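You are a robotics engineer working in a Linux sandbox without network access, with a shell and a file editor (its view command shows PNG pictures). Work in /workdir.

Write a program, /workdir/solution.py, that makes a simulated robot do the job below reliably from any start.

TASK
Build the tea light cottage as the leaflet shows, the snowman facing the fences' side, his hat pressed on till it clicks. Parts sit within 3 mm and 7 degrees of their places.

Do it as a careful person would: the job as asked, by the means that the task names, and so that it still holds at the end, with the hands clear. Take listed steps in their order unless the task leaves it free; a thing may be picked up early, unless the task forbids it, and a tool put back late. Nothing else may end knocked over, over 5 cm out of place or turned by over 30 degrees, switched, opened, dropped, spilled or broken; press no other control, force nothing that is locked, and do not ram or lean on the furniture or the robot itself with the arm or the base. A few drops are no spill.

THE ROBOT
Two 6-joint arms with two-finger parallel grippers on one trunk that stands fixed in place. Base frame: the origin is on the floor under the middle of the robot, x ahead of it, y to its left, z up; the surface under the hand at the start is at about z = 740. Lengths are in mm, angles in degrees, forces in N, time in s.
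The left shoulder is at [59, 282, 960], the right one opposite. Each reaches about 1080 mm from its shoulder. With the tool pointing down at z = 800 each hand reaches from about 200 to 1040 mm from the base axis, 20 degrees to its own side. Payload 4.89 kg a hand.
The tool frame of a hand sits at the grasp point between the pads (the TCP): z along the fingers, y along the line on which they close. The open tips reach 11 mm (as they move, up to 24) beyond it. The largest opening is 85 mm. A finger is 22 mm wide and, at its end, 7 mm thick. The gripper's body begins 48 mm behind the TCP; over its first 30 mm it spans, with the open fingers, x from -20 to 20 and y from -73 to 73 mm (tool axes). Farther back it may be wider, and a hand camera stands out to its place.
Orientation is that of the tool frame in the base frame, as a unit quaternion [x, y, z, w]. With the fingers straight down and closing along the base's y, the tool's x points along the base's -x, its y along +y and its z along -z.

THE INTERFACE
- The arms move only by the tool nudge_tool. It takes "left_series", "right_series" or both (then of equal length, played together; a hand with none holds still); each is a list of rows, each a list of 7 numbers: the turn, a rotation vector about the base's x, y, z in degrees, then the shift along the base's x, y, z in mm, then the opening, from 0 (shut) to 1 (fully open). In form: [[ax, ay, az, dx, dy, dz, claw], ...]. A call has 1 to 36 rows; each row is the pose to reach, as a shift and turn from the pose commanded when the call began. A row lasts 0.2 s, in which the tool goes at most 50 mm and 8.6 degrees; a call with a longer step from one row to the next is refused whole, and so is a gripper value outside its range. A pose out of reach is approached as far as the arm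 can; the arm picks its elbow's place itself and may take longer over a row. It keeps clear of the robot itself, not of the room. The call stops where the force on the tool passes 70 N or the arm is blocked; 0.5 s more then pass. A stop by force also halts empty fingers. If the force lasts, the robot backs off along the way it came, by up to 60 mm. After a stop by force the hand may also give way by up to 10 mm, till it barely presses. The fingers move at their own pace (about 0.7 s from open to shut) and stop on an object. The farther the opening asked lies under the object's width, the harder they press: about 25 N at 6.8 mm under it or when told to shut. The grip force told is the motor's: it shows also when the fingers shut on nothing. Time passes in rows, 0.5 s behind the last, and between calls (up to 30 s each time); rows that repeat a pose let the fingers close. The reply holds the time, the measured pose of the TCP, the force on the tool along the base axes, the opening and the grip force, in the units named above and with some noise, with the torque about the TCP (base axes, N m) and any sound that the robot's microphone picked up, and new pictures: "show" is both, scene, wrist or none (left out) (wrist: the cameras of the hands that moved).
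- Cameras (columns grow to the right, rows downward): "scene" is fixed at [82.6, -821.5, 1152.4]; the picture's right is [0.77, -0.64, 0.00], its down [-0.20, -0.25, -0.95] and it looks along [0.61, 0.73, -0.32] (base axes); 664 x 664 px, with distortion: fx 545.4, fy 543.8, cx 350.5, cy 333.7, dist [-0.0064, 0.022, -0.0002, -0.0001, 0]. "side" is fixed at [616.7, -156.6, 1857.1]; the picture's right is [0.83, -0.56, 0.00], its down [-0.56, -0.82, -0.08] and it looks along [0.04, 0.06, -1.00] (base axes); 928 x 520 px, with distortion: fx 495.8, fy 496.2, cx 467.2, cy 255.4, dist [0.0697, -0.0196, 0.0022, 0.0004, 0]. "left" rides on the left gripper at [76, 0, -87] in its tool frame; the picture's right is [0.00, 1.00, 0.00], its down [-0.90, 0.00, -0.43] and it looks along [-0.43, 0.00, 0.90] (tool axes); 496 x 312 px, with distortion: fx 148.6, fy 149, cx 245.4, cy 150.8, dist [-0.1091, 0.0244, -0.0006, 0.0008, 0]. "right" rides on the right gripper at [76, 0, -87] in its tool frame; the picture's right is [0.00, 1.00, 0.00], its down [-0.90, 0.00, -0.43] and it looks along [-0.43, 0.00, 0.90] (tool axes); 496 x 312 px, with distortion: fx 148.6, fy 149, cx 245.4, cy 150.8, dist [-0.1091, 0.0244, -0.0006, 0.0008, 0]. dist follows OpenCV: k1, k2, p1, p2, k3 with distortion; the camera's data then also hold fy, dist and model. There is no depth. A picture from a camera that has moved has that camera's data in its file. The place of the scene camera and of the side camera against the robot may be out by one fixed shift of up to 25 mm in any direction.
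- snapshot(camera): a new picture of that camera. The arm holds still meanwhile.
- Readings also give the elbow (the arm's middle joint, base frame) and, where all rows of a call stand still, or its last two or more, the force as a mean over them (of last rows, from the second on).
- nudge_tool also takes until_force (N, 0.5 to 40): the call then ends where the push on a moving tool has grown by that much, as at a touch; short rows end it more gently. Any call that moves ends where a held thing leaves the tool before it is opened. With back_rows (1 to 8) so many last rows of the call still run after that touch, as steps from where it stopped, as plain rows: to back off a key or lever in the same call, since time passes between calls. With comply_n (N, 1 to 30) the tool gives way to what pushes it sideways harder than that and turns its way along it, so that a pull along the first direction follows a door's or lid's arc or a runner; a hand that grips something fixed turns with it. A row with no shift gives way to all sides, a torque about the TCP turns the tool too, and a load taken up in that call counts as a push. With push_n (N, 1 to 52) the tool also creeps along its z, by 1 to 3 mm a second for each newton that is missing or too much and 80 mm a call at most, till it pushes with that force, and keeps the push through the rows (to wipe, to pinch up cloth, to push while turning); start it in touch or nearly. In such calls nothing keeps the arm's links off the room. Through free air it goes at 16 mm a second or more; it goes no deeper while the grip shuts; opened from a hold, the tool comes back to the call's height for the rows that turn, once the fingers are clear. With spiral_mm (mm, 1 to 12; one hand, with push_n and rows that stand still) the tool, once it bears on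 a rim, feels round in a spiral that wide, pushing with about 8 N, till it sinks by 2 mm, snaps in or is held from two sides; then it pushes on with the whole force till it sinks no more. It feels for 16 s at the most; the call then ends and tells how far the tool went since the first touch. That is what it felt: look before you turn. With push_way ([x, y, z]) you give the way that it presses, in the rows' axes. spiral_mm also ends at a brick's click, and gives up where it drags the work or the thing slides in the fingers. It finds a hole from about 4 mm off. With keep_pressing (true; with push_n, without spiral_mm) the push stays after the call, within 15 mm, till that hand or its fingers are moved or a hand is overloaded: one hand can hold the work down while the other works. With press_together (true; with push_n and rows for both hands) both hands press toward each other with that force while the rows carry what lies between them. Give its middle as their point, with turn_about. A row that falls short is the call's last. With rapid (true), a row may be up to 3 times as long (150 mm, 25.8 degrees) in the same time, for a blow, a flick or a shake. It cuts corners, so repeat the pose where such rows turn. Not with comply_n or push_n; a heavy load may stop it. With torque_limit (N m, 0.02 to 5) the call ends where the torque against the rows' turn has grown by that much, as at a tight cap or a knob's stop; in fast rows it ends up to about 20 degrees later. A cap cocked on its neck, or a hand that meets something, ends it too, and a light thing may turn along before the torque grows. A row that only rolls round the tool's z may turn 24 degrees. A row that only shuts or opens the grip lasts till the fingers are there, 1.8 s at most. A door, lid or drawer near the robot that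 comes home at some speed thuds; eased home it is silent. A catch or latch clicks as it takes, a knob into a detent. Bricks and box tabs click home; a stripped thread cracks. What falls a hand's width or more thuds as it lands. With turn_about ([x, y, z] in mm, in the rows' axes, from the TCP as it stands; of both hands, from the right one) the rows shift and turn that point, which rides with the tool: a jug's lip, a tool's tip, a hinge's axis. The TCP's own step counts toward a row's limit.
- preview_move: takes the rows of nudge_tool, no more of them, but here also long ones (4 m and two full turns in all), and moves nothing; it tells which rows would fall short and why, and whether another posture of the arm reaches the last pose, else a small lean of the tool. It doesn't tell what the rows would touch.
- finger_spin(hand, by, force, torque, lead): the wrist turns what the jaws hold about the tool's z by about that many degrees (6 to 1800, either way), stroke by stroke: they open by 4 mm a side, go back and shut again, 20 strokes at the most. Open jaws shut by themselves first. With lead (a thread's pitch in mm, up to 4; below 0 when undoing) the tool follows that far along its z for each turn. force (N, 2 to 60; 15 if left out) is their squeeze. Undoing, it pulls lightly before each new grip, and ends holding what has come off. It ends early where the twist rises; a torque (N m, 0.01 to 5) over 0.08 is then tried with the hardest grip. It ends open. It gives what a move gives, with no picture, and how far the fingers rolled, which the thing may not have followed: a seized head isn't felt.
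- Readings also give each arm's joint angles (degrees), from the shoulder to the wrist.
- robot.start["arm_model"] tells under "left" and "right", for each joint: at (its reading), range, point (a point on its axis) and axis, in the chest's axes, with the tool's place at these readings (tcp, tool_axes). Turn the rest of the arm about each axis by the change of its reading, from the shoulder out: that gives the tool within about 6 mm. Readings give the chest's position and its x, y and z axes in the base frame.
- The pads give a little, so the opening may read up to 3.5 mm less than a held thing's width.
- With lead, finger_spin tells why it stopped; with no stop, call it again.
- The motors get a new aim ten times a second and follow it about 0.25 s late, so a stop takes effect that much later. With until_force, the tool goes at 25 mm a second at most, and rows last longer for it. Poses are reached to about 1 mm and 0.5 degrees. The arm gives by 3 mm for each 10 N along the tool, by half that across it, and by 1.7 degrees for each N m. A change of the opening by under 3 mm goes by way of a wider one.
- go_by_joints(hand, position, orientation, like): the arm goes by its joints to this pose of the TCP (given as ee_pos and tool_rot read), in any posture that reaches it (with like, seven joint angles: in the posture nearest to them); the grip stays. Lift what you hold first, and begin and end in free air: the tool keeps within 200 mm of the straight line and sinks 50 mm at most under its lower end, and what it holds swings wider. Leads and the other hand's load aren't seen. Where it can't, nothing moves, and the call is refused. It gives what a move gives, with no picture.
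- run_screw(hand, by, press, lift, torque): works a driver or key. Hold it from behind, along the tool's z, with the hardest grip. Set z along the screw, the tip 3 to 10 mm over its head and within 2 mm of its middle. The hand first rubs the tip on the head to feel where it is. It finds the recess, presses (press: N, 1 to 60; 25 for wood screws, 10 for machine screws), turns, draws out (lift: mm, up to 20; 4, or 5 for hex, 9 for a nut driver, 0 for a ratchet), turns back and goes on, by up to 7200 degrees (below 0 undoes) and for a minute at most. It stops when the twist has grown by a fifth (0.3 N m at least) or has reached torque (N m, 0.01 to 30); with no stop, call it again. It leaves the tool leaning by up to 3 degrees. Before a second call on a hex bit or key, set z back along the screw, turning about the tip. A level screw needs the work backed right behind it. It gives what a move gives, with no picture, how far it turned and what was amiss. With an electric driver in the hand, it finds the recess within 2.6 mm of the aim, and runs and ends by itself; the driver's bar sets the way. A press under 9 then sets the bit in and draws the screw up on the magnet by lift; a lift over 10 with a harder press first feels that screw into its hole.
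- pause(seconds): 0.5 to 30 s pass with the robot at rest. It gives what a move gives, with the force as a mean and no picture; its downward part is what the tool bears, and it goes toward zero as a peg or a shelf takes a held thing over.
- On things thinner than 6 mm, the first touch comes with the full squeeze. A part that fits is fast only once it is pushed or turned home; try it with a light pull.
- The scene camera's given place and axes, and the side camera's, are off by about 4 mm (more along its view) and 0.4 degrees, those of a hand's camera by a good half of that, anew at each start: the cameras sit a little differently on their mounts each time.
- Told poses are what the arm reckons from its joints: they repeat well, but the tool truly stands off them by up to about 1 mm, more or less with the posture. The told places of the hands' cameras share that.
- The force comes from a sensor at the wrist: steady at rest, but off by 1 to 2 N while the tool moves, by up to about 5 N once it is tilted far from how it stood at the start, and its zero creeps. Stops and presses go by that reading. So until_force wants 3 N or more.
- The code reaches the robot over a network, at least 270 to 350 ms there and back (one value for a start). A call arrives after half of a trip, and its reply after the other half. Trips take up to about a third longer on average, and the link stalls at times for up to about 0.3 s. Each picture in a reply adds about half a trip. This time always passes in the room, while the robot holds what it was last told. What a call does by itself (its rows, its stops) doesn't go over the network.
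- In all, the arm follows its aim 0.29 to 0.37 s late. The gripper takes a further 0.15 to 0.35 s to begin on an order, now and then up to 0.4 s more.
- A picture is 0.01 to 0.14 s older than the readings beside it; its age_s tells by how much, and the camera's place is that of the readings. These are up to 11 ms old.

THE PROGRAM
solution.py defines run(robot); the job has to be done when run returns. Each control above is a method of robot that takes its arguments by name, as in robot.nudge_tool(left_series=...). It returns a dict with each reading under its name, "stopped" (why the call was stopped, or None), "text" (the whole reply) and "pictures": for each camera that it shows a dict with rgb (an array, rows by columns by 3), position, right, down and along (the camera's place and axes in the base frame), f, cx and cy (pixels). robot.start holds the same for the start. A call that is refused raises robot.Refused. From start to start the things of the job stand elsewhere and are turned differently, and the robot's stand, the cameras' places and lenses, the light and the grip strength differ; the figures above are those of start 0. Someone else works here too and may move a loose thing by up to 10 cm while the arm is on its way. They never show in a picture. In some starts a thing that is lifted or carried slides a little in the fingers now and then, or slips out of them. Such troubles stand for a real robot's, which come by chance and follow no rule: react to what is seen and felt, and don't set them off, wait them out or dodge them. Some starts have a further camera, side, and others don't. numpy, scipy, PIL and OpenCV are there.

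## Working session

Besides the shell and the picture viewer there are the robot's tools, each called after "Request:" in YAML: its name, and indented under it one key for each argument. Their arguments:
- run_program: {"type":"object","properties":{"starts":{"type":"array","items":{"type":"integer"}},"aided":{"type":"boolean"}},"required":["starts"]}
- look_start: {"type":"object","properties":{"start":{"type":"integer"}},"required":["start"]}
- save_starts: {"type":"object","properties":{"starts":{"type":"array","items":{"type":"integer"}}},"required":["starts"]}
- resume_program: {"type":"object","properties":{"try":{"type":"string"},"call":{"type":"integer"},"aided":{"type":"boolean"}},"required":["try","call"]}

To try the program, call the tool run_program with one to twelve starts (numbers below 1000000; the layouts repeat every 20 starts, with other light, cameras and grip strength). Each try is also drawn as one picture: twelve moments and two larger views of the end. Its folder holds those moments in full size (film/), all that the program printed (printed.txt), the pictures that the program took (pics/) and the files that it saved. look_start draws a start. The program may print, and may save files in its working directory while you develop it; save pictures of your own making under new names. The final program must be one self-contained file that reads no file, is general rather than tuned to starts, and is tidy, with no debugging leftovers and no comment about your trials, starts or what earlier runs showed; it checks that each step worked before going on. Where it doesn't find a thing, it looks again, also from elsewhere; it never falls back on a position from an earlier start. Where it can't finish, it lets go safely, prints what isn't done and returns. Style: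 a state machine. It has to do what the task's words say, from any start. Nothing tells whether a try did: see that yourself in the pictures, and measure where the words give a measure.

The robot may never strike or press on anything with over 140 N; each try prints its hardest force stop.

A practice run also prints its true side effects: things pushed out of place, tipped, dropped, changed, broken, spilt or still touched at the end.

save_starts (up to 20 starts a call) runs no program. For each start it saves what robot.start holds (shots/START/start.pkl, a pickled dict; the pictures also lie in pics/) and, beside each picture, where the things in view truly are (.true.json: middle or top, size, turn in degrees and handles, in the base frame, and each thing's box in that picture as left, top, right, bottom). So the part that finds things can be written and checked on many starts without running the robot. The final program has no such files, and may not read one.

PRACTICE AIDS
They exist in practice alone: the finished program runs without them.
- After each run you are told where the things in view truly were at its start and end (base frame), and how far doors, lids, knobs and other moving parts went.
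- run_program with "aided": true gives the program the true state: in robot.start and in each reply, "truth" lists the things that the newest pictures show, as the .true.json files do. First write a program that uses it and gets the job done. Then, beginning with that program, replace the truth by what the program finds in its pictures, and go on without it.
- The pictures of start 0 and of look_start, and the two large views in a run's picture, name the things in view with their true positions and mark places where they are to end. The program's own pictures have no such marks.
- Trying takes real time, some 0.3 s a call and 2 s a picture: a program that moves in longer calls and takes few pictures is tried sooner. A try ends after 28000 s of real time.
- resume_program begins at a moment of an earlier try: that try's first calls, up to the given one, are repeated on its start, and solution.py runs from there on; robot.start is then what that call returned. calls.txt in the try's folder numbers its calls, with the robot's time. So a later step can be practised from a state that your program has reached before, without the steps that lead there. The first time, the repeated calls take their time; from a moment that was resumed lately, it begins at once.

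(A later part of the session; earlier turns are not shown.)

View /workdir/pics/a.png

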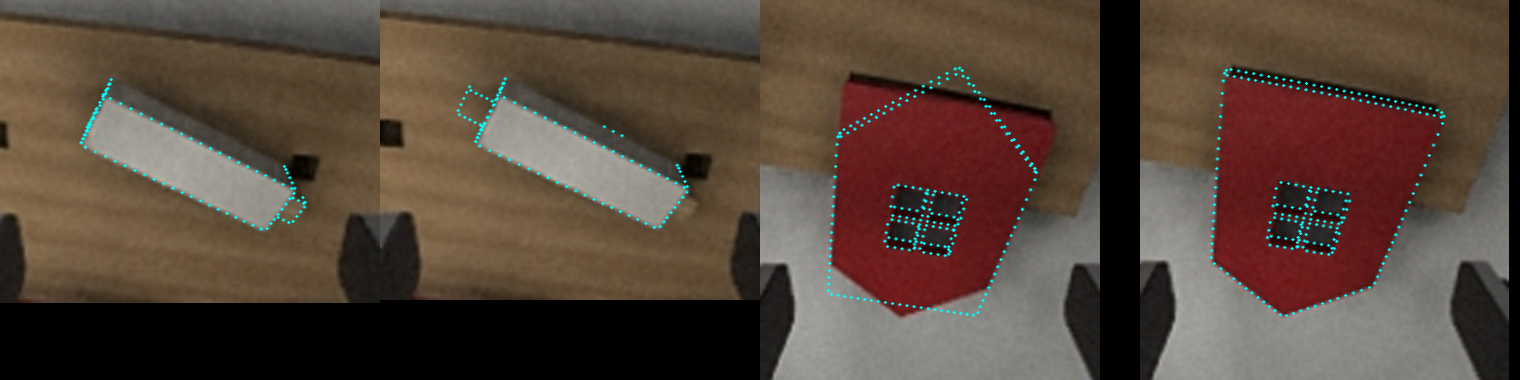

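```bash
cd /workdir; wc -l src/*.py; cat src/g_world.py
```

```text
   241 src/a_geometry.py
   269 src/b_models.py
   264 src/c_vision.py
   248 src/d_search.py
   217 src/e_arm.py
   174 src/f_plan.py
   235 src/g_world.py
   469 src/h_build.py
  2117 total


# ------------------------------------------------------------------------------------- world

FOUND, SURE, CERTAIN = 0.2, 0.6, 0.8  # shares of the error that a thing must explain
TRAYS = ('large tray', 'small tray')
CARRIERS = (*TRAYS, 'plinth')


def composite(kind, riders):
    """A carrier and the (name, offset) parts that stand in it, as one kind of thing."""
    return replace(kind, shape=Shape(kind.shape.source + [
        (apply(offset, corners), *colours)
        for name, offset in riders for corners, *colours in KINDS[name].shape.source]))


def stances(name, tops=(0, TRAY, PLINTH), upright=False):
    """The poses in which a thing can rest at these heights, but for its position and heading."""
    rests = resting_poses(name)
    if not KINDS[name].pinches:
        return shift(z=TABLE_Z) @ rests[:1]
    poses = [shift(z=TABLE_Z + top) @ rest for top in tops for rest in rests[:1 if upright else None]]
    sunk = [shift(z=TABLE_Z + top - SOCKET) for top in tops if top and name in SOCKETS]
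    return np.array(poses + sunk)


def levelled(body, stance):
    """The body's pose, put into a stance with the least turn and with no shift of its middle."""
    result = about(body.middle, least_turn(body.pose[:3, :3] @ stance[2, :3], Z)) @ body.pose
    result[2, 3] = stance[2, 3]
    return result


def best_merits(merits, count):
    return sorted(merits, key=lambda found: -found.share)[:count]


def better(found, other, margin=0.03):
    """The first merit, unless the other one is clearly higher."""
    return other if other.share > found.share + margin else found


def doubtful(found):
    """Whether a part may well lie otherwise; a plain board explains much even in a wrong pose."""
    return found.share < (CERTAIN if KINDS[found.body.name].board else SURE)


class World:
    """What is known of the table and of the things on it."""

    def __init__(self):
        self.table = Body('table', TABLE, shift(z=TABLE_Z))
        self.bodies, self.walls, self.area = [self.table], [], None
        self.seats = {}  # for a part that stands in the plinth or a tray: that, and its pose there

    def enclose(self):
        """Puts the room's walls behind the leaflet's stand and at the table's left edge."""
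        self.area[1, 0] = self.named('leaflet')[0].pose[0, 3] + 195
        far, left = self.area[1]
        self.walls = [Body('wall', Shape([(box(x, y, (0, 1500)), 'table')]), pose())
                      for x, y in (((far, far + 300), 1500), (1500, (left, left + 300)))]

    def named(self, *names):
        return [body for body in self.bodies if body.name in names]

    def without(self, *bodies):
        return [body for body in self.bodies if body not in bodies]

    def riders(self, carrier):
        return [part for part, (base, _) in self.seats.items() if base is carrier]

    def ground(self, point):
        """How high over the table the plinth or tray under a point is."""
        nearness = trace([self.table, *self.named(*CARRIERS)], np.r_[point[:2], TABLE_Z + 50], -Z[None])[0][0]
        return min((0, TRAY, PLINTH), key=lambda top: abs(50 - 1 / nearness - top))

    def seat(self, part, carrier, offset):
        self.seats[part] = carrier, offset
        part.pose = carrier.pose @ offset

    def put(self, body, new_pose):
        body.pose = new_pose
        for part in self.riders(body):
            part.pose = new_pose @ self.seats[part][1]

    def forget(self, body):
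        self.seats.pop(body, None)
        self.bodies = self.without(body)

    def discover(self, names, views, upright=True):
        """Searches for one more thing of each name, a tray with its parts. True if it found any."""
        search, count = Search(views, self.bodies, self.area), len(self.bodies)
        for name in names:
            kind, found = KINDS[name], None
            riders = [rider for rider in SLOTS.get(name, ()) if KINDS[rider[0]].slotted]
            poses = stances(name, (0, TRAY), True) if upright else stances(name)
            for _ in range(3):
                if found is None or found.share < (0.1 if name == 'leaflet' else 1.5 * FOUND):
                    other = search.best(composite(kind, riders), poses, bool(kind.pinches))
                    found = other if found is None or other.share > found.share else found
            for other in [] if upright else best_merits(self.on_top(name, views, self.bodies), 1):
                found = better(found, self.settle(other.body, views, self.bodies))
            if found.share > FOUND or name in ('plinth', 'leaflet'):
                body = Body(name, kind.shape, found.body.pose)
                for part_name, offset in riders:
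                    self.seat(Body(part_name, KINDS[part_name].shape, None), body, offset)
                for new in [body, *self.riders(body)]:
                    self.bodies.append(new)
                    search.add(new)
        return len(self.bodies) > count

    def sight(self, carrier, views):
        """The carrier's pose, fitted with what stands firmly in it; None if it isn't about there."""
        group = [body for body in (carrier, *self.riders(carrier)) if body.name not in ('roof', 'chimney')]
        righting = levelled(carrier, stances(carrier.name)[0]) @ inv(carrier.pose)
        seen = [body.at(righting @ body.pose) for body in group]
        found = fit(seen, views, self.without(*group), (3, 3, 1, 0.15, 0.15, 2))
        return seen[0].pose if found > 0.4 else None

    def track(self, carrier, views):
        """Updates a carrier's pose, after a search if it has been moved. False if it isn't seen."""
        before, seen = carrier.pose, self.sight(carrier, views)
        if seen is None:
            riders = self.riders(carrier)
            kind = composite(KINDS[carrier.name], [(part.name, self.seats[part][1]) for part in riders])
            search = Search(views, self.without(carrier, *riders), self.area)
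            found = search.best(kind, stances(carrier.name), False)
            self.put(carrier, found.body.pose)
            seen = self.sight(carrier, views) if found.share > FOUND else None
        self.put(carrier, before if seen is None else seen)
        return seen is not None

    def settle(self, trial, views, rest):
        """The merit of a loose part, fitted; it rests flat unless the views clearly show it tilted."""
        free = merit(trial, views, rest, grid(10, 1)).body
        free.pose = likeliest_turn(free, views, rest)
        fit([free], views, rest, (4, 4, 4, 8, 8, 8), reaches=(5, 3, 2, 1.5))
        kind = KINDS[free.name]
        flats = [free.at(levelled(free, stance @ roll)) for roll in turns(max(kind.symmetry, kind.lookalikes))
                 for stance in stances(free.name, [self.ground(free.middle)])]
        flat = min(flats, key=lambda flat: norm(flat.corners - free.corners))
        fit([flat], views, rest, (3, 3, 0.3, 0, 0, 6), reaches=(3, 2, 1.5))
        tilted, resting = merit(free, views, rest), merit(flat, views, rest)
        raised = shift(z=SOCKET * (free.name in SOCKETS and lean(free.pose) < 50)) @ free.pose
        possible = gap(free.at(raised), [self.table, *self.named(*CARRIERS)]) > -2.5
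        found = better(resting, tilted, 0.04) if possible else resting
        built = [body for body in self.riders(*self.named('plinth')) if body in rest]
        return replace(found, share=found.share - 0.2 * (gap(found.body, built) < -2.5))

    def on_top(self, name, views, rest):
        """Merits of a part that belongs on top of others, in its place there and askew over it."""
        shape, plinth = KINDS[name].shape, self.named('plinth')[0]
        places = [plinth.pose @ offset for other, offset in STEPS if other == name and offset[2, 3] > 0]
        tilts = [pose()] + [turn(way[:3, 0], angle) for way in turns(4) for angle in (20, 45)]
        return [merit(Body(name, shape, place @ about(shape.middle, tilt)), views[-3:], rest, grid(30, 1.5))
                for place in places for tilt in tilts]

    def identify(self, body, views, rest):
        """The merit of a loose part, fitted as it seems to lie and, in doubt, in other stances."""
        found, rivals = self.settle(body, views, rest), []
        if found.share < CERTAIN:
            for stance in stances(body.name, [self.ground(body.middle)]):
                trials = [body.at(pose((body.middle - trial.middle) * (1, 1, 0)) @ trial.pose)
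                          for trial in map(body.at, turns(12) @ stance)]
                rivals += best_merits([merit(trial, views[-3:], rest, grid(15, 1.5)) for trial in trials], 2)
            rivals = best_merits(rivals, 4)
            if self.ground(body.middle) == PLINTH:
                rivals += best_merits(self.on_top(body.name, views, rest), 2)
        for rival in rivals:
            found = better(found, self.settle(rival.body, views, rest))
        return found

    def find_near(self, part, views):
        """The merit of a loose part where it is expected or, failing that, round about."""
        rest = self.without(part)
        found = self.identify(part, views, rest)
        if doubtful(found):
            near = np.clip(part.middle[:2] + [[-140], [140]], *self.area)
            other = Search(views, rest, near).best(KINDS[part.name], stances(part.name), True).body
            far = norm(other.middle - found.body.middle) > 10
            found = better(found, (self.identify if far else self.settle)(other, views, rest))
        return found

    def locate(self, part, views):
        """Updates a part's pose from close views, also if it was moved. False if it isn't there."""
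        if part in self.seats:
            self.track(self.seats[part][0], views)
            standing, rest = part.at(part.pose), self.without(part)
            fit([standing], views, rest, (0.4, 0.4, 0.1, 0, 0, 1), reaches=(2, 1.5))
            found = merit(standing, views, rest)
            if doubtful(found):
                found = better(found, self.find_near(part, views), 0.15)
        else:
            found = self.find_near(part, views)
        if norm(found.body.middle - part.middle) > 5:
            self.seats.pop(part, None)
        part.pose = found.body.pose
        return found.share > FOUND

    def strayed(self, part, view):
        """Whether a view shows a loose part away from its pose, or not at all."""
        found = merit(part, [view], self.bodies, grid(48, 1.5))
        return found.share < 0 or norm(found.body.middle - part.middle) > 4

    def missing(self, part, views):
        """Whether the views should show much of the part's outline, and do not."""
        rest = self.without(part)
        shown = sum(Outline([part], view, rest).share.sum() for view in views)
        return shown > 60 and fit([part.at(part.pose)], views, rest, np.ones(6), reaches=(2.5, 1.5)) < 0.3

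    def clearing(self, part):
        """A point of the table near the robot that has much room round it."""
        points = np.array([(x, y, TABLE_Z) for x in range(400, 760, 20) for y in range(-400, 300, 20)])
        room = np.min([body.shape.distance(apply(inv(body.pose), points + 10 * Z))
                       for body in self.without(part, self.table)], axis=0)
        return points[np.argmax(room.clip(0, 130) - norm(points - (520, 0, TABLE_Z), axis=1) / 10)]

    def way_out(self, part):
        """The shift that brings a part, turned as it is, down on a free spot of the table."""
        return self.clearing(part) - np.r_[part.middle[:2], part.corners[:, 2].min()]

    def stopovers(self, part):
        """Places where a part can be set down to be gripped anew: free slots, then the table."""
        kind = KINDS[part.name]
        wide = kind.foot[0] > 30  # such a foot is hard to get into its slot, and stands by itself
        for tray in [] if wide else self.named(*TRAYS):
            for name, slot in SLOTS[tray.name]:
                vacant = gap(part.at(tray.pose @ slot), self.without(part, tray, self.table)) > 3
                if SOCKETS[name] == SOCKETS.get(part.name) and vacant:
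                    yield Place(tray, slot, SOCKET)
        x, y, _ = self.clearing(part)
        rolls = turns(min(kind.lookalikes, 6))
        for rest in resting_poses(part.name)[int(kind.slotted and not wide):1 + len(kind.falls)]:
            for roll, direction in itertools.product(rolls if lean(rest) > 45 else rolls[:1], turns(8)):
                yield Place(self.table, shift(x, y) @ direction @ rest @ roll, 0)
```

```bash
cd /workdir; cat src/d_search.py; cat dev/t92.py; cat dev/clean.py
```

```text
# ------------------------------------------------------------------------------------ search

def hue(colours):
    return np.diff(colours, axis=-1) / (colours.sum(-1, keepdims=True) + 0.2)


def table_white(views):
    """The table's colour in a camera; where it is overexposed, the dark hand tells the level."""
    colours = np.vstack([view.rgb[:150:3, 100:-100:3].reshape(-1, 3) for view in views]).astype(float)
    bright = colours.mean(1) > 0.7 * np.percentile(colours.mean(1), 80)
    white = np.median(colours[bright & (np.ptp(colours, axis=1) < 0.22 * colours.max(1))], axis=0)
    hand = np.median([view.rgb[-25:, 230:270] for view in views])
    return np.maximum(white, 5 * hand) if white.max() > 250 else white


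def table_area(views):
    """The two opposite corners of the light table top, as far as the views show it."""
    x, y = np.mgrid[200:1150:10, -900:900:10]
    points = np.dstack([x, y, np.full(x.shape, TABLE_Z)])
    votes = np.zeros(x.shape)
    for view in views:
        pixels = view.project(points)
        colours = sample(view.image, pixels)
        plain = (norm(hue(colours), axis=2) < 0.02) & (colours.mean(2) > 0.7)
        votes += np.where(plain, 1, -1) * (view.holds(pixels) & (pixels[..., 1] < view.size[1] / 2))
    _, labels = cv2.connectedComponents(cv2.erode((votes > 0).astype('u1'), np.ones((3, 3))))
    sizes = np.bincount(labels.ravel()) * (np.arange(labels.max() + 1) > 0)
    top = points[(sizes > 0.2 * sizes.max())[labels], :2]
    near, right = top.min(0) - 15
    return np.array([(near, right), (top[:, 0].max() + 10, right + TABLE_WIDTH)])


def within(area, points):
    return ((points[..., :2] > area[0]) & (points[..., :2] < area[1])).all(-1)


class Evidence:
    """For each pixel of a view, how well each colour explains what the known things don't."""

    def __init__(self, view, scene, area):
        self.view, self.maps = view, {}
        self.rays = pixel_rays(view.lens, *view.size).reshape(-1, 3) @ view.pose[:3, :3].T
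        self.nearness, self.expected = np.zeros(len(self.rays)), np.zeros(self.rays.shape, 'f4')
        ranges = (TABLE_Z - view.eye[2]) / np.minimum(self.rays[:, 2], -1e-3)
        self.on_table = within(area, view.eye + self.rays * ranges[:, None])
        self.plain = np.zeros(len(self.rays), bool)
        self.hues, self.brightness = hue(view.image), view.image.mean(2)
        self.usable = self.explained = None
        self.add([view.hand, *scene])

    def grid(self, values):
        return values.reshape(*self.view.size[::-1], *values.shape[1:]).astype('f4')

    def add(self, bodies):
        nearness, _, classes, colours = trace(bodies, self.view.eye, self.rays)
        covered = nearness > self.nearness
        if covered.any():
            self.nearness[covered], self.expected[covered] = nearness[covered], colours[covered]
            self.plain[covered] = PLAIN[classes[covered]]
            self.maps, self.explained = {}, None

    def explain(self):
        expected = self.view.exposed(cv2.GaussianBlur(self.grid(self.expected), (0, 0), 1.0))
        hues, brightness = hue(expected).astype('f4'), expected.mean(2).astype('f4')
        ratio = (self.brightness + 0.1) / (brightness + 0.1)
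        shade = cv2.medianBlur((100 * ratio.clip(0.6, 1.2)).astype('u1'), 41) / np.float32(100)
        hue_slack, slack = (cv2.morphologyEx(values, cv2.MORPH_GRADIENT, np.ones((3, 3)))
                            for values in (hues, np.log(brightness + 0.1)))
        error = (((self.hues - hues) / (0.011 + 0.7 * hue_slack + 0.1 * np.abs(hues))) ** 2).sum(2)
        error += (np.log(ratio / shade) / (0.08 + 0.7 * slack)) ** 2
        self.explained = np.exp(-error / 2)
        self.usable = cv2.erode(self.grid(self.plain & self.on_table), np.ones((5, 5)))

    def of(self, colour):
        if self.explained is None:
            self.explain()
        if colour not in self.maps:
            albedo = ALBEDO[colour]
            shade = (self.brightness / albedo.mean()).clip(0.4, 1.3)
            nearest = self.view.exposed(shade[..., None] * albedo).astype('f4')
            slack = 0.008 + 0.3 * norm(hue(albedo)) + 0.004 / (self.brightness[..., None] + 0.05)
            error = (((self.hues - hue(nearest)) / slack) ** 2).sum(2)
            error += ((self.brightness - nearest.mean(2)) / 0.08) ** 2
            like, explained = np.exp(-error / 2).astype('f4'), self.explained
            self.maps[colour] = self.usable * ((1 - explained) * (1.2 * like - 0.2)
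                                               + explained * (0.85 * like - 1))
        return self.maps[colour]

    def support(self, shape, poses, count):
        """The evidence for each pose, summed over so many points of the shape's skin."""
        points, faces, areas = (values[:count] for values in shape.skin)
        totals = np.zeros(len(poses))
        local = (inv(self.view.pose) @ poses).astype('f4')
        middles = local[:, :3, :3] @ shape.middle + local[:, :3, 3]
        seen = np.flatnonzero(self.view.holds(self.view.project_local(*middles.T), -shape.radius / 2))
        if len(seen):
            axes, origins = local[seen, :3, :3], local[seen, :3, 3:]
            spots = axes @ points.T.astype('f4') + origins
            facing = -(spots * (axes @ shape.normals[faces].T.astype('f4'))).sum(1)
            ranges = np.sqrt((spots ** 2).sum(1))
            pixels = self.view.project_local(*spots.transpose(1, 0, 2))
            column, row = (pixels.clip(0, self.view.size - 1) + 0.5).astype('i4').transpose(2, 0, 1)
            index = row * self.view.size[0] + column
            weights = np.maximum(facing, 0) / ranges ** 3 * self.view.holds(pixels)
            weights *= self.nearness[index] * (ranges - 4) < 1
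            for colour in np.unique(shape.colours[faces]):
                own = shape.colours[faces] == colour
                totals[seen] += (self.of(colour).ravel()[index[:, own]] * weights[:, own]) @ areas[own]
        return totals * self.view.lens[0] ** 2 * len(shape.skin[0]) / len(points)


@functools.lru_cache(maxsize=None)
def resting_poses(name):
    """The ways a part can rest on a level surface at z = 0, upright first."""
    kind = KINDS[name]
    planes, poses = ConvexHull(kind.shape.corners).equations, [shift(z=-kind.shape.corners[:, 2].min())]
    for fall in kind.falls + ((0, 90, 0),) * kind.board:
        plane = planes[np.argmin(planes[:, :3] @ turn(fall)[2, :3])]
        poses.append(shift(z=-plane[3]) @ least_turn(plane[:3], -Z))
    return np.array(poses)


class Search:
    """Finds things in a set of views, given what is known of the scene."""

    def __init__(self, views, scene, area):
        self.views, self.scene, self.area = views, list(scene), area
        self.evidence = [Evidence(view, scene, area) for view in views]
        self.random = np.random.default_rng(len(scene))

    def add(self, body):
        self.scene.append(body)
        for evidence in self.evidence:
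            evidence.add([body])

    def support(self, shape, poses, count):
        total = sum(evidence.support(shape, poses, count) for evidence in self.evidence)
        return np.where(within(self.area, poses[:, :3, 3]), total, -1e9)

    def proposals(self, kind, rests, count):
        """Poses that put a point of the skin behind a pixel that speaks for its colour."""
        points, faces, _ = kind.shape.skin
        colours, batches = kind.shape.colours[faces], []
        for colour in np.unique(colours):
            own = points[colours == colour]
            odds = np.array([cv2.blur(evidence.of(colour), (3, 3))[::2, ::2]
                             for evidence in self.evidence]).clip(0).astype(float) ** 2 + 1e-9
            size = int(count * (len(own) / len(points) + 1 / len(set(colours))) / 2)
            which, row, column = np.unravel_index(
                self.random.choice(odds.size, size, p=odds.ravel() / odds.sum()), odds.shape)
            poses = rests[self.random.integers(len(rests), size=size)]
            swivels = np.outer(self.random.uniform(-kind.swivel, kind.swivel, size), Z)
            poses[:, :3, :3] = Rotation.from_rotvec(swivels, degrees=True).as_matrix() @ poses[:, :3, :3]
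            spots = (poses[:, :3, :3] @ self.random.choice(own, size)[..., None])[..., 0] + poses[:, :3, 3]
            for k, view in enumerate(self.views):
                rays = view.rays(2.0 * np.c_[column, row][which == k])
                ranges = (spots[which == k, 2] - view.eye[2]) / np.minimum(rays[:, 2], -1e-3)
                poses[which == k, :3, 3] += view.eye + rays * ranges[:, None] - spots[which == k]
            batches.append(poses)
        return np.concatenate(batches)

    def climb(self, kind, poses, tilting):
        """Improves each pose by random steps that grow shorter."""
        shape, reach = kind.shape, 3 + kind.shape.radius / 8
        spread = np.array([reach, reach, 3 * tilting, 10 * tilting, 10 * tilting, kind.swivel / 13])
        for scale in (1, 0.8, 0.6, 0.45, 0.3, 0.2, 0.12):
            steps = self.random.normal(size=(len(poses), 20, 6)) * spread * scale
            steps[:, 0] = 0
            trials = np.repeat(poses, 20, axis=0)
            middles = trials[:, :3, :3] @ shape.middle + trials[:, :3, 3] + steps.reshape(-1, 6)[:, :3]
            trials[:, :3, :3] = (Rotation.from_rotvec(steps.reshape(-1, 6)[:, 3:], degrees=True).as_matrix()
                                 @ trials[:, :3, :3])
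            trials[:, :3, 3] = middles - trials[:, :3, :3] @ shape.middle
            scores = self.support(shape, trials, 300).reshape(-1, 20)
            poses = trials[np.arange(len(poses)) * 20 + scores.argmax(1)]
        return poses, scores.max(1)

    def possible(self, shape, poses):
        """Those of the poses in which the shape neither floats nor is sunk into a known thing."""
        points = np.r_[[shape.middle], shape.skin[0][:40]] @ poses[:, :3, :3].transpose(0, 2, 1)
        points[:, 0, 2] = (poses[:, 2, :3] @ shape.corners.T).min(1) - 5
        points += poses[:, None, :3, 3]
        inside = np.zeros(points.shape[:2], bool)
        for body in self.scene:
            near = norm(points - body.middle, axis=2) < body.shape.radius
            inside[near] |= body.shape.distance(apply(inv(body.pose), points[near])) < -2
        faults = inside[:, 1:].mean(1) + ~inside[:, 0]
        return poses[faults <= max(0.15, faults.min())]

    def best(self, kind, rests, tilting):
        """The merit of that body of this kind which explains the views best."""
        shape = kind.shape
        poses = self.proposals(kind, rests, 6000)
        poses = self.possible(shape, poses[np.argsort(-self.support(shape, poses, 60))[:1500]])[:600]
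        poses = distinct(shape, poses, self.support(shape, poses, 300), 24, 2)
        poses, scores = self.climb(kind, poses, False)
        count = 14 if shape.radius < 70 else 6
        trials = [(placed, False) for placed in distinct(shape, poses, scores, count, 2)]
        if tilting:
            poses, scores = self.climb(kind, distinct(shape, poses, scores, 8, 3), True)
            trials += [(placed, True) for placed in distinct(shape, poses, scores, 4, 2)]
        slid, shifts = [], grid(18, 1.5) if shape.radius < 70 else grid(90, 3)
        for placed, free in trials:
            body = Body(kind.name, shape, placed)
            slid.append((merit(body, best_views(body, self.views, 3), self.scene, shifts), free))
        results = []
        for found, free in sorted(slid, key=lambda trial: -trial[0].share)[:4]:
            body, views = found.body, best_views(found.body, self.views, 4)
            fit([body], views, self.scene, (4, 4, 4 * free, 8 * free, 8 * free, 8), reaches=(4, 3, 2))
            results.append((merit(body, views, self.scene).share - 0.03 * free, body))
        body = max(results, key=lambda result: result[0])[1]
        views = best_views(body, self.views, 4)
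        body.pose = likeliest_turn(body, views, self.scene)
        return merit(body, views, self.scene)


def distinct(shape, poses, scores, count, per_place):
    """The best poses, but only a few of them from any one place."""
    middles = poses[:, :3, :3] @ shape.middle + poses[:, :3, 3]
    chosen, near = [], max(20, shape.radius / 7)
    for k in np.argsort(-scores):
        if len(chosen) < count and (norm(middles[chosen] - middles[k], axis=1) < near).sum() < per_place:
            chosen.append(k)
    return poses[chosen]


def best_views(body, views, count):
    """The views that show the most of a body."""
    points = apply(body.pose, body.shape.skin[0][:60])

    def shown(view):
        rays = points - view.eye
        free = trace([view.hand], view.eye, unit(rays))[0] * norm(rays, axis=1) < 1
        return (free & view.holds(view.project(points))).mean() / norm(body.middle - view.eye)

    return sorted(views, key=shown, reverse=True)[:count]


def likeliest_turn(body, views, scene):
    """The body's pose, turned to that one of its nearly equal aspects which the views show."""
    scene, kind = [other for other in scene if other is not body], KINDS[body.name]
    trials = [body.at(body.pose @ roll) for roll in turns(kind.lookalikes)]
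    if kind.reversible and lean(body.pose) > 60:
        trials.append(body.at(body.pose @ about(body.shape.middle, turn(Y, 180))))
    if len(trials) > 1:
        trials.sort(key=lambda trial: -merit(trial, views, scene).gain)
    return trials[0].pose
from clean import *
C=Clean('024_start63'); ims=[]
for name,np_,a,b,z in (('post',3,(128,130,131),(133,135,136,137,138),48),('window gable',4,(194,195,196),(199,200,201,202,203),53)):
    W=world63(C,np_); 
    for b_ in W.named(name)[np_*(name=='post'):]: W.forget(b_)
    V=[C.view(n) for n in a]; print(W.track(W.named('small tray')[0],V),W.discover([name],V,upright=False)); p=W.bodies[-1]; print(name,desc(merit(p,V,W.bodies)))
    V=[C.view(n) for n in b]; W.locate(p,V[:3]); print(desc(merit(p,V[:3],W.bodies))); W.locate(p,V); print(desc(merit(p,V,W.bodies)))
    for zz in (z,p.shape.middle[2]):
        f=W.settle(flipped(p,zz),V,W.without(p)); print(' flipped',desc(f))
    ims+=[overlay(V[1],[q],W.without(p),scale=380,pad=25) for q in (p,f.body)]
show(ims,4)
"""rebuilds views and the world from the pictures of a run without a log"""
from lib import *
import json,os
NOM=pose((76,0,-87),Rotation.from_matrix(np.transpose([(0,1,0),(-.9,0,-.43),(-.43,0,.9)])).as_matrix())
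class Clean:
    def __init__(s,name):
        s.dir=f'/workdir/runs/{name}/pics'; s.cams={k:Camera(NOM.copy()) for k in('left','right')}
        s.files={int(f[:3]):f[4:-4] for f in sorted(os.listdir(s.dir)) if f.endswith(('left.png','right.png')) and f[:3]!='000'}
        c=f'/workdir/cache/clean_{name}.pkl'
        if not os.path.exists(c):
            ns=sorted(s.files); seen={k:[s.view(n) for n in ns[:10] if s.files[n]==k] for k in s.cams}; W=World()
            for k in seen: s.cams[k].white=table_white(seen[k])
            V=sum(seen.values(),[]); W.area=table_area(V); W.discover((*CARRIERS,'roof','leaflet'),V); W.enclose(); P=W.named('plinth')[0]
            for k in('left','right'):
                print('calib',fit([P],seen[k]+[s.view(n) for n in ns[10:16] if s.files[n]==k],W.bodies,(10,10,0,0,0,5),reaches=(6,4,2.5,1.5,1.5),mount_spread=(3,3,8,.5,.5,.5)))
            for t in W.named(*TRAYS): W.track(t,best_views(t,V,4))
            idx={b:i for i,b in enumerate(W.bodies)}
            pickle.dump(([(b.name,b.pose) for b in W.bodies[1:]],{idx[p]:(idx[c_],o) for p,(c_,o) in W.seats.items()},W.area,{k:(c_.mount,c_.white) for k,c_ in s.cams.items()}),open(c,'wb'))
        s.d=pickle.load(open(c,'rb')); s.cams={k:Camera(*v) for k,v in s.d[3].items()}
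    def world(s):
        W=World(); W.bodies+=[Body(n,KINDS[n].shape,p.copy()) for n,p in s.d[0]]; W.seats={W.bodies[i]:(W.bodies[c],o) for i,(c,o) in s.d[1].items()}; W.area=s.d[2]; return W
    def view(s,n,width=85):
        k=s.files[n]; p=json.load(open(f'{s.dir}/{n:03d}_{k}.json')); p['rgb']=cv2.imread(f'{s.dir}/{n:03d}_{k}.png')[...,::-1].copy()
        T=pose(p['position'],Rotation.from_matrix(np.transpose([p['right'],p['down'],p['along']])).as_matrix())@inv(NOM)
        return View(p,s.cams[k],hand_at(T,width))
def flipped(p,z): return p.at(p.pose@about(z*Z,turn(Y,180)))
def desc(m): return f'sh{m.share:.3f} g{m.gain:.0f} {m.body.middle} axis{m.body.pose[:3,2]}'
def world63(C,nposts):
    W=C.world(); P=W.named('plinth')[0]
    for k,p in enumerate(W.named('post')):
        W.seat(p,P,STEPS[1+k][1]) if k<nposts else W.forget(p)
    W.bodies.append(Body('tea light',KINDS['tea light'].shape,None)); W.seat(W.bodies[-1],P,STEPS[0][1]); return W
```

```bash
cd /workdir; cat src/h_build.py
```

```text
# ----------------------------------------------------------------------------- state machine

# Places over the table for the hand cameras: x, y and how far the tool leans forward.
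SURVEY = {'right': ((400, -450, 0), (580, -450, 0), (700, -450, 18), (700, -200, 18), (580, -150, 0),
                    (400, -150, 0)),
          'left': ((400, 290, 0), (580, 290, 0), (700, 200, 18), (400, 80, 0))}
ATTEMPTS = 12  # for each step
IN_PADS = np.array([1, 0, 1, 0, 1, 0])  # the shifts and turns that closing pads leave as they are
FAR_SLIDE = 14
HOLDING_TORQUE = 130  # N mm; with more, a part may turn between the pads
GUIDES = {'hat': ('snowman',), 'chimney': ('roof',),  # what leads a part in, if not the plinth alone
          **dict.fromkeys(('window gable', 'door gable', 'side wall'), ('plinth', 'post'))}


class State(Enum):
    SURVEY = auto()
    CHOOSE = auto()
    SEARCH = auto()
    LOOK = auto()
    PICK = auto()
    CARRY = auto()
    ALIGN = auto()
    SEAT = auto()
    PRESS = auto()
    CHECK = auto()
    RECOVER = auto()
    SET_DOWN = auto()
    INSPECT = auto()
    FINISH = auto()


def lookout(x, y, tilt=0, yaw=0, height=290):
    """The tool's pose that puts its camera over a point of the table."""
    return (shift(x, y, TABLE_Z + height) @ turn(Z, yaw) @ turn(Y, -tilt) @ DOWN
            @ pose(np.negative(CAMERA_AT)))


def bearing(arm, point):
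    return np.degrees(np.arctan2(*(point - arm.shoulder)[1::-1]))


def all_round(arm, point):
    """Poses of the tool at a point, from which its camera looks down from three sides."""
    return [tool_pose((*point, 0, 0, bearing(arm, point) + yaw)) for yaw in (-115, 0, 115)]


def beside(tool):
    """The pose, shifted along the fingers' line, so that the camera sees the faces that they grip."""
    across = tool[:3, 1] * (1, 1, 0)
    return pose(70 * across * np.sign(across @ (300 * X - tool[:3, 3])) + 10 * Z) @ tool


def misplacement(part, place):
    """How far a part is from a place, in mm and degrees, with its symmetry allowed for."""
    error, symmetry = inv(place) @ part.pose, KINDS[part.name].symmetry
    twisted = (heading(error) * symmetry + 180) % 360 - 180
    return (norm(apply(error, part.shape.middle) - part.shape.middle),
            np.hypot(lean(error), twisted / symmetry * (symmetry < 24)))


class Builder:
    """Takes each part of the leaflet's steps from where it lies to its place."""

    def __init__(self, robot):
        self.arms = [Arm(robot, 'right'), Arm(robot, 'left')]
        self.arm, self.world = self.arms[0], World()
        self.built, self.astray = [], []
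        self.move = self.goal = self.guesses = self.last_seen = self.left_seat = None
        self.attempts, self.failed, self.surveyed = 0, [], False

    def run(self):
        state = State.SURVEY
        while state is not State.FINISH:
            try:
                state = getattr(self, state.name.lower())()
            except Trouble as trouble:
                print(f'Step {len(self.built) + 1}: {trouble}.')
                self.attempts += 1
                state = State.RECOVER if self.attempts < ATTEMPTS + 4 else State.FINISH
        self.finish()

    # Moving and looking

    @property
    def plinth(self):
        return self.world.named('plinth')[0]

    def obstacles(self, arm):
        others = [keep_out(other.tool[:3, 3]) for other in self.arms if other is not arm]
        return self.world.without(arm.load) + self.world.walls + others

    def use(self, arm):
        """Makes this the working arm, with the other one out of its way."""
        for other in self.arms:
            if other is not arm and norm(other.aim - other.parking) > 5:
                self.arm = other
                other.travel(other.parking, self.obstacles(other))
        self.arm = arm

    def views_from(self, arm, poses):
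        """Views from those of the poses that the arm can get to, or from near them."""
        self.use(arm)
        views = []
        for wanted in poses:
            goal = arm.vantage(wanted, self.obstacles(arm))
            way = None if goal is None else arm.route(goal, self.obstacles(arm))
            if way is not None:
                with contextlib.suppress(OutOfReach):
                    views.append(arm.follow(way, OPEN, look=True))
        return views

    def views_round(self, point):
        """Views of the table round a point, by the arm on that side."""
        arm = min(self.arms, key=lambda arm: norm(arm.shoulder - point))
        return self.views_from(arm, all_round(arm, np.r_[point[:2], TABLE_Z + 155]))

    def calibrate(self, arm, views):
        """Fits the mount of an arm's camera on the plinth, seen from several sides."""
        x, y, _ = self.plinth.pose[:3, 3]
        close = self.views_from(arm, [tool_pose((x, y, TABLE_Z + 145, 0, 0, yaw)) for yaw in (-115, 0, 115)])
        found = fit([self.plinth], views + close, self.world.bodies, (10, 10, 0, 0, 0, 5),
                    reaches=(6, 4, 2.5, 1.5, 1.5), mount_spread=(3, 3, 8, 0.5, 0.5, 0.5))
        return found > 0.45

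    def planner(self, part):
        return Planner(part, self.world.bodies + self.world.walls, self.arms, self.failed)

    def plan(self, parts, arms):
        """The best move for any of the parts: to the step's place, or else to a stopover."""
        name, offset = STEPS[len(self.built)]
        outward = unit((offset[:3, 3] - STEPS[0][1][:3, 3]) * (1, 1, 0))
        place = Place(self.plinth, offset, KINDS[name].entry, True, 16 * outward)
        planners = [self.planner(part) for part in parts]
        moves = [planner.move(planner.part.pose, place, arms) for planner in planners]
        if any(moves):
            return min(filter(None, moves), key=lambda move: move.cost)
        detours = (planner.detour(place, list(self.world.stopovers(planner.part)), arms) for planner in planners)
        return next(filter(None, detours), None)

    def lift_out(self, part, arms):
        """A move to a free spot, where a loose part that lies awkwardly can settle otherwise; or None."""
        table, way = self.world.table, self.world.way_out(part)
        if part in self.world.seats or norm(way) < 10:
            return None
        return self.planner(part).move(part.pose, Place(table, inv(table.pose) @ pose(way) @ part.pose, 0), arms)

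    def lose(self, part):
        """Notes that a part is no longer where it was known to be."""
        self.last_seen = part.middle
        self.world.forget(part)

    def measure(self, part, views):
        """Updates the part's pose and the move. False if the move has to be chosen anew."""
        expected = part.middle
        if not views:
            raise Trouble(f'there is no way to look at the {part.name}')
        if not self.world.locate(part, views):
            part.pose = pose(expected - part.middle) @ part.pose
            self.lose(part)
            raise Trouble(f'the {part.name} is not where it was')
        self.move = self.plan([part], [self.arm])
        if not self.move and not self.plan([part], self.arms):
            self.move = self.lift_out(part, [self.arm])
        return self.move is not None and norm(part.middle - expected) < 25

    def sight_load(self, view, jolted=False):
        """Fits the held part, which may have slid down between the pads, or turned if it was jolted."""
        arm, part = self.arm, self.arm.load
        across, pads = arm.tool[:3, 1], apply(arm.tool, (fingertip(arm.width) - 10) * Z)
        sag = unit(across[2] * across - Z)
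        frame = pose(pads, np.c_[np.cross(across, sag), across, sag])
        gripped, rest = (part.pose if jolted else arm.tool @ inv(arm.first_grip)), self.world.without(part)
        spread = (0.2, 0.15, 0.5 if jolted else 2, 0.1, 2 if jolted else 0.2, KINDS[part.name].doubt)
        trials = []
        for k in range(8):
            trial = part.at((about(pads, turn(across, 4 * k - 16)) if jolted else pose(3 * k * sag)) @ gripped)
            found = fit([trial], [view], rest, spread, frame, (2.5, 1.5, 1.2), shadowed=True)
            moved = min(norm((trial.pose - known)[:3, 3]) for known in (gripped, part.pose))
            trials.append((found - 0.03 * (moved > 2) - 0.007 * moved, trial.pose))
        part.pose = max(trials, key=lambda trial: trial[0])[1]
        arm.grip = inv(part.pose) @ arm.tool
        if jolted:
            arm.first_grip = arm.grip

    def sight_place(self, views, guess, doubt=1.0):
        """The pose of the move's place, from a guess and from what guides the part there."""
        place, carrier = self.move.place, self.move.place.carrier
        if carrier is self.world.table:
            return place.pose
        names = GUIDES.get(self.move.part.name, [carrier.name]) if place.final else [carrier.name]
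        guides = [body for body in (carrier, *self.world.riders(carrier)) if body.name in names]
        seen = [body.at(guess @ inv(place.pose) @ body.pose) for body in guides]
        fit(seen, views, self.world.without(*guides), np.multiply(doubt, (0.8, 0.8, 0.35, 0.1, 0.1, 0.3)),
            pose(guess[:3, 3] + SOCKET * Z), (1 + 2 * doubt, 2, 1.5))
        return seen[0].pose @ inv(guides[0].pose) @ place.pose

    def watch_carrier(self, view):
        """Makes sure that what the held part goes onto has not been moved; else finds it anew."""
        arm, carrier = self.arm, self.move.place.carrier
        if carrier is not self.world.table:
            seen = self.world.sight(carrier, [view])
            if seen is None or norm(apply(seen, carrier.shape.corners) - carrier.corners, axis=1).max() > 4:
                higher = [arm.follow(arm.line(shift(z=60) @ arm.aim), look=True) for _ in range(2)]
                self.world.track(carrier, higher)
                raise Trouble(f'the {carrier.name} is not where it was')

    def in_place(self, views):
        """Whether the views show the part that was let go in its place, turned the right way."""
        part, rest = self.move.part, self.world.without(self.move.part)
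        part.pose = self.goal
        place = self.sight_place(views, self.move.place.pose)
        seen = part.at(place)
        fit([seen], views, rest, (1, 1, 1.5, 1.5, 1.5, 3))
        seen.pose = likeliest_turn(seen, views, rest)
        distance, angle = misplacement(seen, place)
        return distance < 2.5 and angle < 6 and merit(seen, views, rest).share > FOUND

    def height(self):
        """How far the held part is over its place."""
        return self.arm.load.pose[2, 3] - self.goal[2, 3]

    def lower(self, height, force, step):
        """Lowers the held part to a height over its place. True if it met that force on the way."""
        poses = self.arm.line(shift(z=min(height - self.height(), 0)) @ self.arm.aim, step)
        return any(self.arm.send(poses[k:k + 36], until_force=force) for k in range(0, len(poses), 36))

    def enter(self):
        """Eases the part through its entry. A wide one is hardly pushed, lest it turn in the pads."""
        arm, entry, lever = self.arm, self.move.place.entry, max(KINDS[self.arm.load.name].foot)
        hanging = arm.force[2]
        for force in (3, 5, 8, 13):
            guided = self.height() < entry - 2 and force <= 8
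            if force * lever > HOLDING_TORQUE and not guided:
                break
            if not self.lower(entry - 6, force, 0.35):
                return lever < 30 or arm.force[2] - hanging < 2
            if arm.clicked or self.height() < 2:
                return True
        return False

    def sink(self):
        """Lowers the entered part till it bears; if it sticks before its place, it is pushed."""
        if not (self.lower(9, 6, 4.5) or self.lower(-14, 6, 1.5)):
            raise Trouble(f'nothing carries the {self.arm.load.name}')
        if self.height() > 2:
            self.lower(-14, 13, 1.5)

    def let_go(self):
        """Opens the fingers a little and draws the hand back."""
        arm = self.arm
        arm.load = None
        arm.follow([], arm.held_width + RELEASE)
        arm.follow(arm.line(arm.aim @ shift(z=-BACK_OFF), 12))

    # States

    def survey(self):
        """Looks over the table, calibrates both cameras and finds all the things."""
        world = self.world = World()
        seen, yaw = {}, 25 * ((self.attempts + 1) % 3 - 1)
        for arm in self.arms:
            seen[arm] = self.views_from(arm, [lookout(*point, yaw) for point in SURVEY[arm.side]])
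            arm.camera.white = table_white(seen[arm])
        views = sum(seen.values(), [])
        world.area = table_area(views)
        world.discover((*CARRIERS, 'roof', 'leaflet'), views)
        world.enclose()
        if not all(self.calibrate(arm, seen[arm]) for arm in reversed(self.arms)):
            raise Trouble('the plinth is not to be seen')
        for tray in world.named(*TRAYS):
            world.track(tray, best_views(tray, views, 4))
        world.bodies = world.without(*world.named('leaflet', 'roof'))
        world.discover(('roof', 'leaflet', 'chimney', 'hat', 'tea light', 'snowman'), views)
        world.enclose()
        self.surveyed = True
        return State.CHOOSE

    def choose(self):
        """Chooses the part, the arm and the grip for the next step; loose parts go first."""
        if len(self.built) == len(STEPS):
            return State.INSPECT
        parts = [part for part in self.world.named(STEPS[len(self.built)][0]) if part not in self.built]
        if not parts:
            return State.SEARCH
        loose = [part for part in parts if part not in self.world.seats]
        self.move = (self.plan(loose, self.arms) or self.plan([p for p in parts if p not in loose], self.arms)
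                     or self.lift_out(parts[0], self.arms))
        if not self.move:
            self.lose(parts[0])
            raise Trouble(f'there is no way to grip the {parts[0].name}')
        return State.LOOK

    def search(self):
        """Looks for the next part: where it was last seen, then all over the table."""
        name, world = STEPS[len(self.built)][0], self.world
        points = [np.array([x, y, TABLE_Z]) for y in (-100, -400, 200) for x in (480, 760)]
        if self.last_seen is not None:
            points = [self.last_seen, *sorted(points, key=lambda point: norm(point - self.last_seen))]
        for point in points:
            views = self.views_round(point)
            for carrier in world.named(*CARRIERS):
                if views and norm((carrier.middle - point)[:2]) < 200:
                    world.track(carrier, views)
            if views and world.discover([name], views, upright=False):
                return State.CHOOSE
        raise Trouble(f'the {name} is not to be seen')

    def look(self):
        """Measures the part from close by and settles the grip."""
        part, arm, views = self.move.part, self.move.arm, []
        if KINDS[part.name].faced or part not in self.world.seats:
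            views = self.views_from(arm, all_round(arm, part.middle + 65 * Z))
        if not views or self.measure(part, views):
            over = part.pose @ self.move.grip @ shift(z=-75)
            if self.measure(part, views + self.views_from(arm, [beside(over), over])):
                return State.PICK
        raise Trouble(f'the {part.name} lies otherwise than it seemed')

    def pick(self):
        """Grips the part and lifts it clear."""
        move, arm, part = self.move, self.arm, self.move.part
        tool, rest = part.pose @ move.grip, self.world.without(part)
        arm.follow([], move.width + APPROACH)
        view = arm.travel(tool @ shift(z=-BACK_OFF), self.obstacles(arm), look=part not in self.world.seats)
        if view and not self.failed and self.world.strayed(part, view):
            raise Trouble(f'the {part.name} has been moved')
        if arm.send(arm.line(tool, 4) + [tool], until_force=6) and norm((arm.tool - tool)[:3, 3]) > 2:
            raise Trouble(f'the fingers met something over the {part.name}')
        arm.follow([], 0)
        if not -4 < arm.width - move.width < 2.5:
            arm.follow([], max(arm.width, move.width) + APPROACH)
            raise Trouble(f'the fingers did not close on the {part.name}')
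        self.left_seat = self.world.seats.pop(part, None)
        part.pose = arm.tool @ twist(untwist(inv(arm.tool) @ tool) * IN_PADS) @ inv(move.grip)
        arm.hold(part)
        self.guesses = Guesses(KINDS[part.name])
        lift = next((rise for rise in (25, 45, 65) if gap(part.at(shift(z=rise) @ part.pose), rest) > 4), 90)
        arm.follow(arm.line(shift(z=lift) @ arm.aim, 7))
        return State.CARRY

    def carry(self):
        """Brings the part over its place."""
        arm, place = self.arm, self.move.place
        view = arm.travel(place.above(HOVER) @ arm.grip, self.obstacles(arm), look=True)
        self.sight_load(view)
        self.watch_carrier(view)
        self.goal = self.sight_place([view], place.pose)
        return State.ALIGN

    def align(self):
        """Holds the part just over its entry and measures both once more; if it slid far, it goes back."""
        arm, poise = self.arm, shift(z=self.move.place.entry + POISE)
        arm.send(arm.line(poise @ self.goal @ arm.grip, 5), look=True, until_force=12)
        self.sight_load(arm.view())
        if arm.slide > FAR_SLIDE and self.left_seat and self.attempts < 3:
            self.move.place, self.left_seat = Place(*self.left_seat, SOCKET), None
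            raise Trouble(f'the {arm.load.name} has slid between the pads and needs a new grip')
        self.goal = self.sight_place([arm.view()], self.goal, 0.4)
        return State.SEAT

    def seat(self):
        """Lowers the part into its place; where it lands on a rim, it tries a little to the side."""
        arm, place, guesses = self.arm, self.move.place, self.guesses
        start = shift(z=place.entry + POISE - 1) @ self.goal @ spot(*guesses.best[:2], 0, guesses.best[2])
        arm.follow(arm.line(start @ arm.grip, 3))
        home = np.clip(place.entry / 2, 3, 15)
        if self.enter() or self.height() < home:
            self.sink()
        if arm.load.name == 'hat' and place.final and (arm.clicked or self.height() < place.entry - 2):
            return State.PRESS
        if self.height() < home:
            return State.CHECK
        landed, grip = inv(self.goal) @ arm.load.pose, arm.grip
        rise = shift(z=max(place.entry + POISE - self.height(), POISE))
        view = arm.follow(arm.line(rise @ arm.aim, 5), look=True)
        sunk = landed[2, 3] < place.entry - 2
        if sunk:
            self.sight_load(view, jolted=True)
        guesses.note(np.r_[landed[:2, 3], heading(landed)], sunk and lean(grip @ inv(arm.grip)) < 1)
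        if guesses.misses % 7 == 0:
            raise Trouble(f'the {arm.load.name} does not go into its place')
        return State.ALIGN

    def press(self):
        """Presses the hat on till it clicks."""
        for force in (15, 25, 38):
            if not self.arm.clicked:
                self.arm.send(self.arm.line(shift(z=-16) @ self.arm.aim, 1), until_force=force)
        if not self.arm.clicked and self.height() > 1.5:
            raise Trouble('the hat does not click')
        return State.CHECK

    def check(self):
        """Lets go of the part and sees whether it stands in its place; in doubt, from more sides."""
        arm, part, place = self.arm, self.move.part, self.move.place
        self.let_go()
        views = self.views_from(arm, [beside(arm.aim @ shift(z=-20))])
        if not (views and self.in_place(views)):
            views += self.views_from(arm, all_round(arm, part.middle + 90 * Z))
            if not (views and self.in_place(views)):
                raise Trouble(f'the {part.name} is not in its place')
        if place.carrier is not self.world.table:
            self.world.seat(part, place.carrier, place.offset)
        self.move, self.failed = None, []
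        if place.final:
            self.built.append(part)
            self.attempts, self.last_seen = 0, None
        return State.CHOOSE

    def recover(self):
        """Gets the hand clear after some trouble, and says how to go on."""
        arm, dropped = self.arm, self.arm.slipped and self.arm.width < 1.5
        if dropped:
            self.lose(arm.load)
            arm.load = None
            arm.send([], RELEASE)
        elif self.move:
            self.failed.append(self.move)
        if not arm.clear([arm.aim], self.obstacles(arm), 14):
            way = Z * max(BACK_OFF, self.move.place.entry) if arm.load else -BACK_OFF * arm.aim[:3, 2]
            arm.send(arm.line(pose(way) @ arm.aim, 8), until_force=20)
        if arm.load:
            given_up = arm.slipped or self.attempts >= ATTEMPTS or self.failed.count(self.move) > 2
            return State.SET_DOWN if given_up else State.CARRY
        self.move = None
        if self.attempts >= ATTEMPTS:
            return State.FINISH
        if not self.surveyed:
            return State.SURVEY
        return State.SEARCH if dropped else State.CHOOSE

    def set_down(self):
        """Sets the held part down as it hangs: on a free spot of the table, if there is a way there."""
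        arm, part, way = self.arm, self.arm.load, self.world.way_out(self.arm.load)
        self.goal = pose(way) @ part.pose
        tools = [about(part.middle + way, swing) @ pose(way) @ arm.aim for swing in turns(12)]
        tools = [tool for tool in tools if arm.posture(tool) and arm.posture(tool @ shift(z=-BACK_OFF))]
        tools.sort(key=lambda tool: -arm.room(tool, OPEN, self.world.without(part, self.world.table), 40))
        routes = (arm.route(shift(z=40) @ tool, self.obstacles(arm)) for tool in tools)
        with contextlib.suppress(Trouble):
            arm.follow(next(filter(None, routes), []))
        self.lower(-12, 4, 3)
        self.lose(part)
        self.let_go()
        return State.SEARCH if self.attempts < ATTEMPTS else State.FINISH

    def inspect(self):
        """Looks round the cottage; a part that shows clearly, but not in its place, isn't done."""
        point = self.plinth.middle + 270 * Z
        arm = min(self.arms, key=lambda arm: norm(arm.shoulder - point))
        views = self.views_from(arm, all_round(arm, point))
        if views and self.world.track(self.plinth, views):
            self.astray = [part.name for part in self.built if self.world.missing(part, views)]
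        return State.FINISH

    def finish(self):
        """Clears the hands away and reports."""
        try:
            self.use(None)
        except Trouble as trouble:
            print(f'At the end, {trouble}.')
        missing = self.astray + [name for name, _ in STEPS[len(self.built):]]
        print(f'Not done: {", ".join(missing)}.' if missing else 'The cottage is built.')


def run(robot):
    Builder(robot).run()
```

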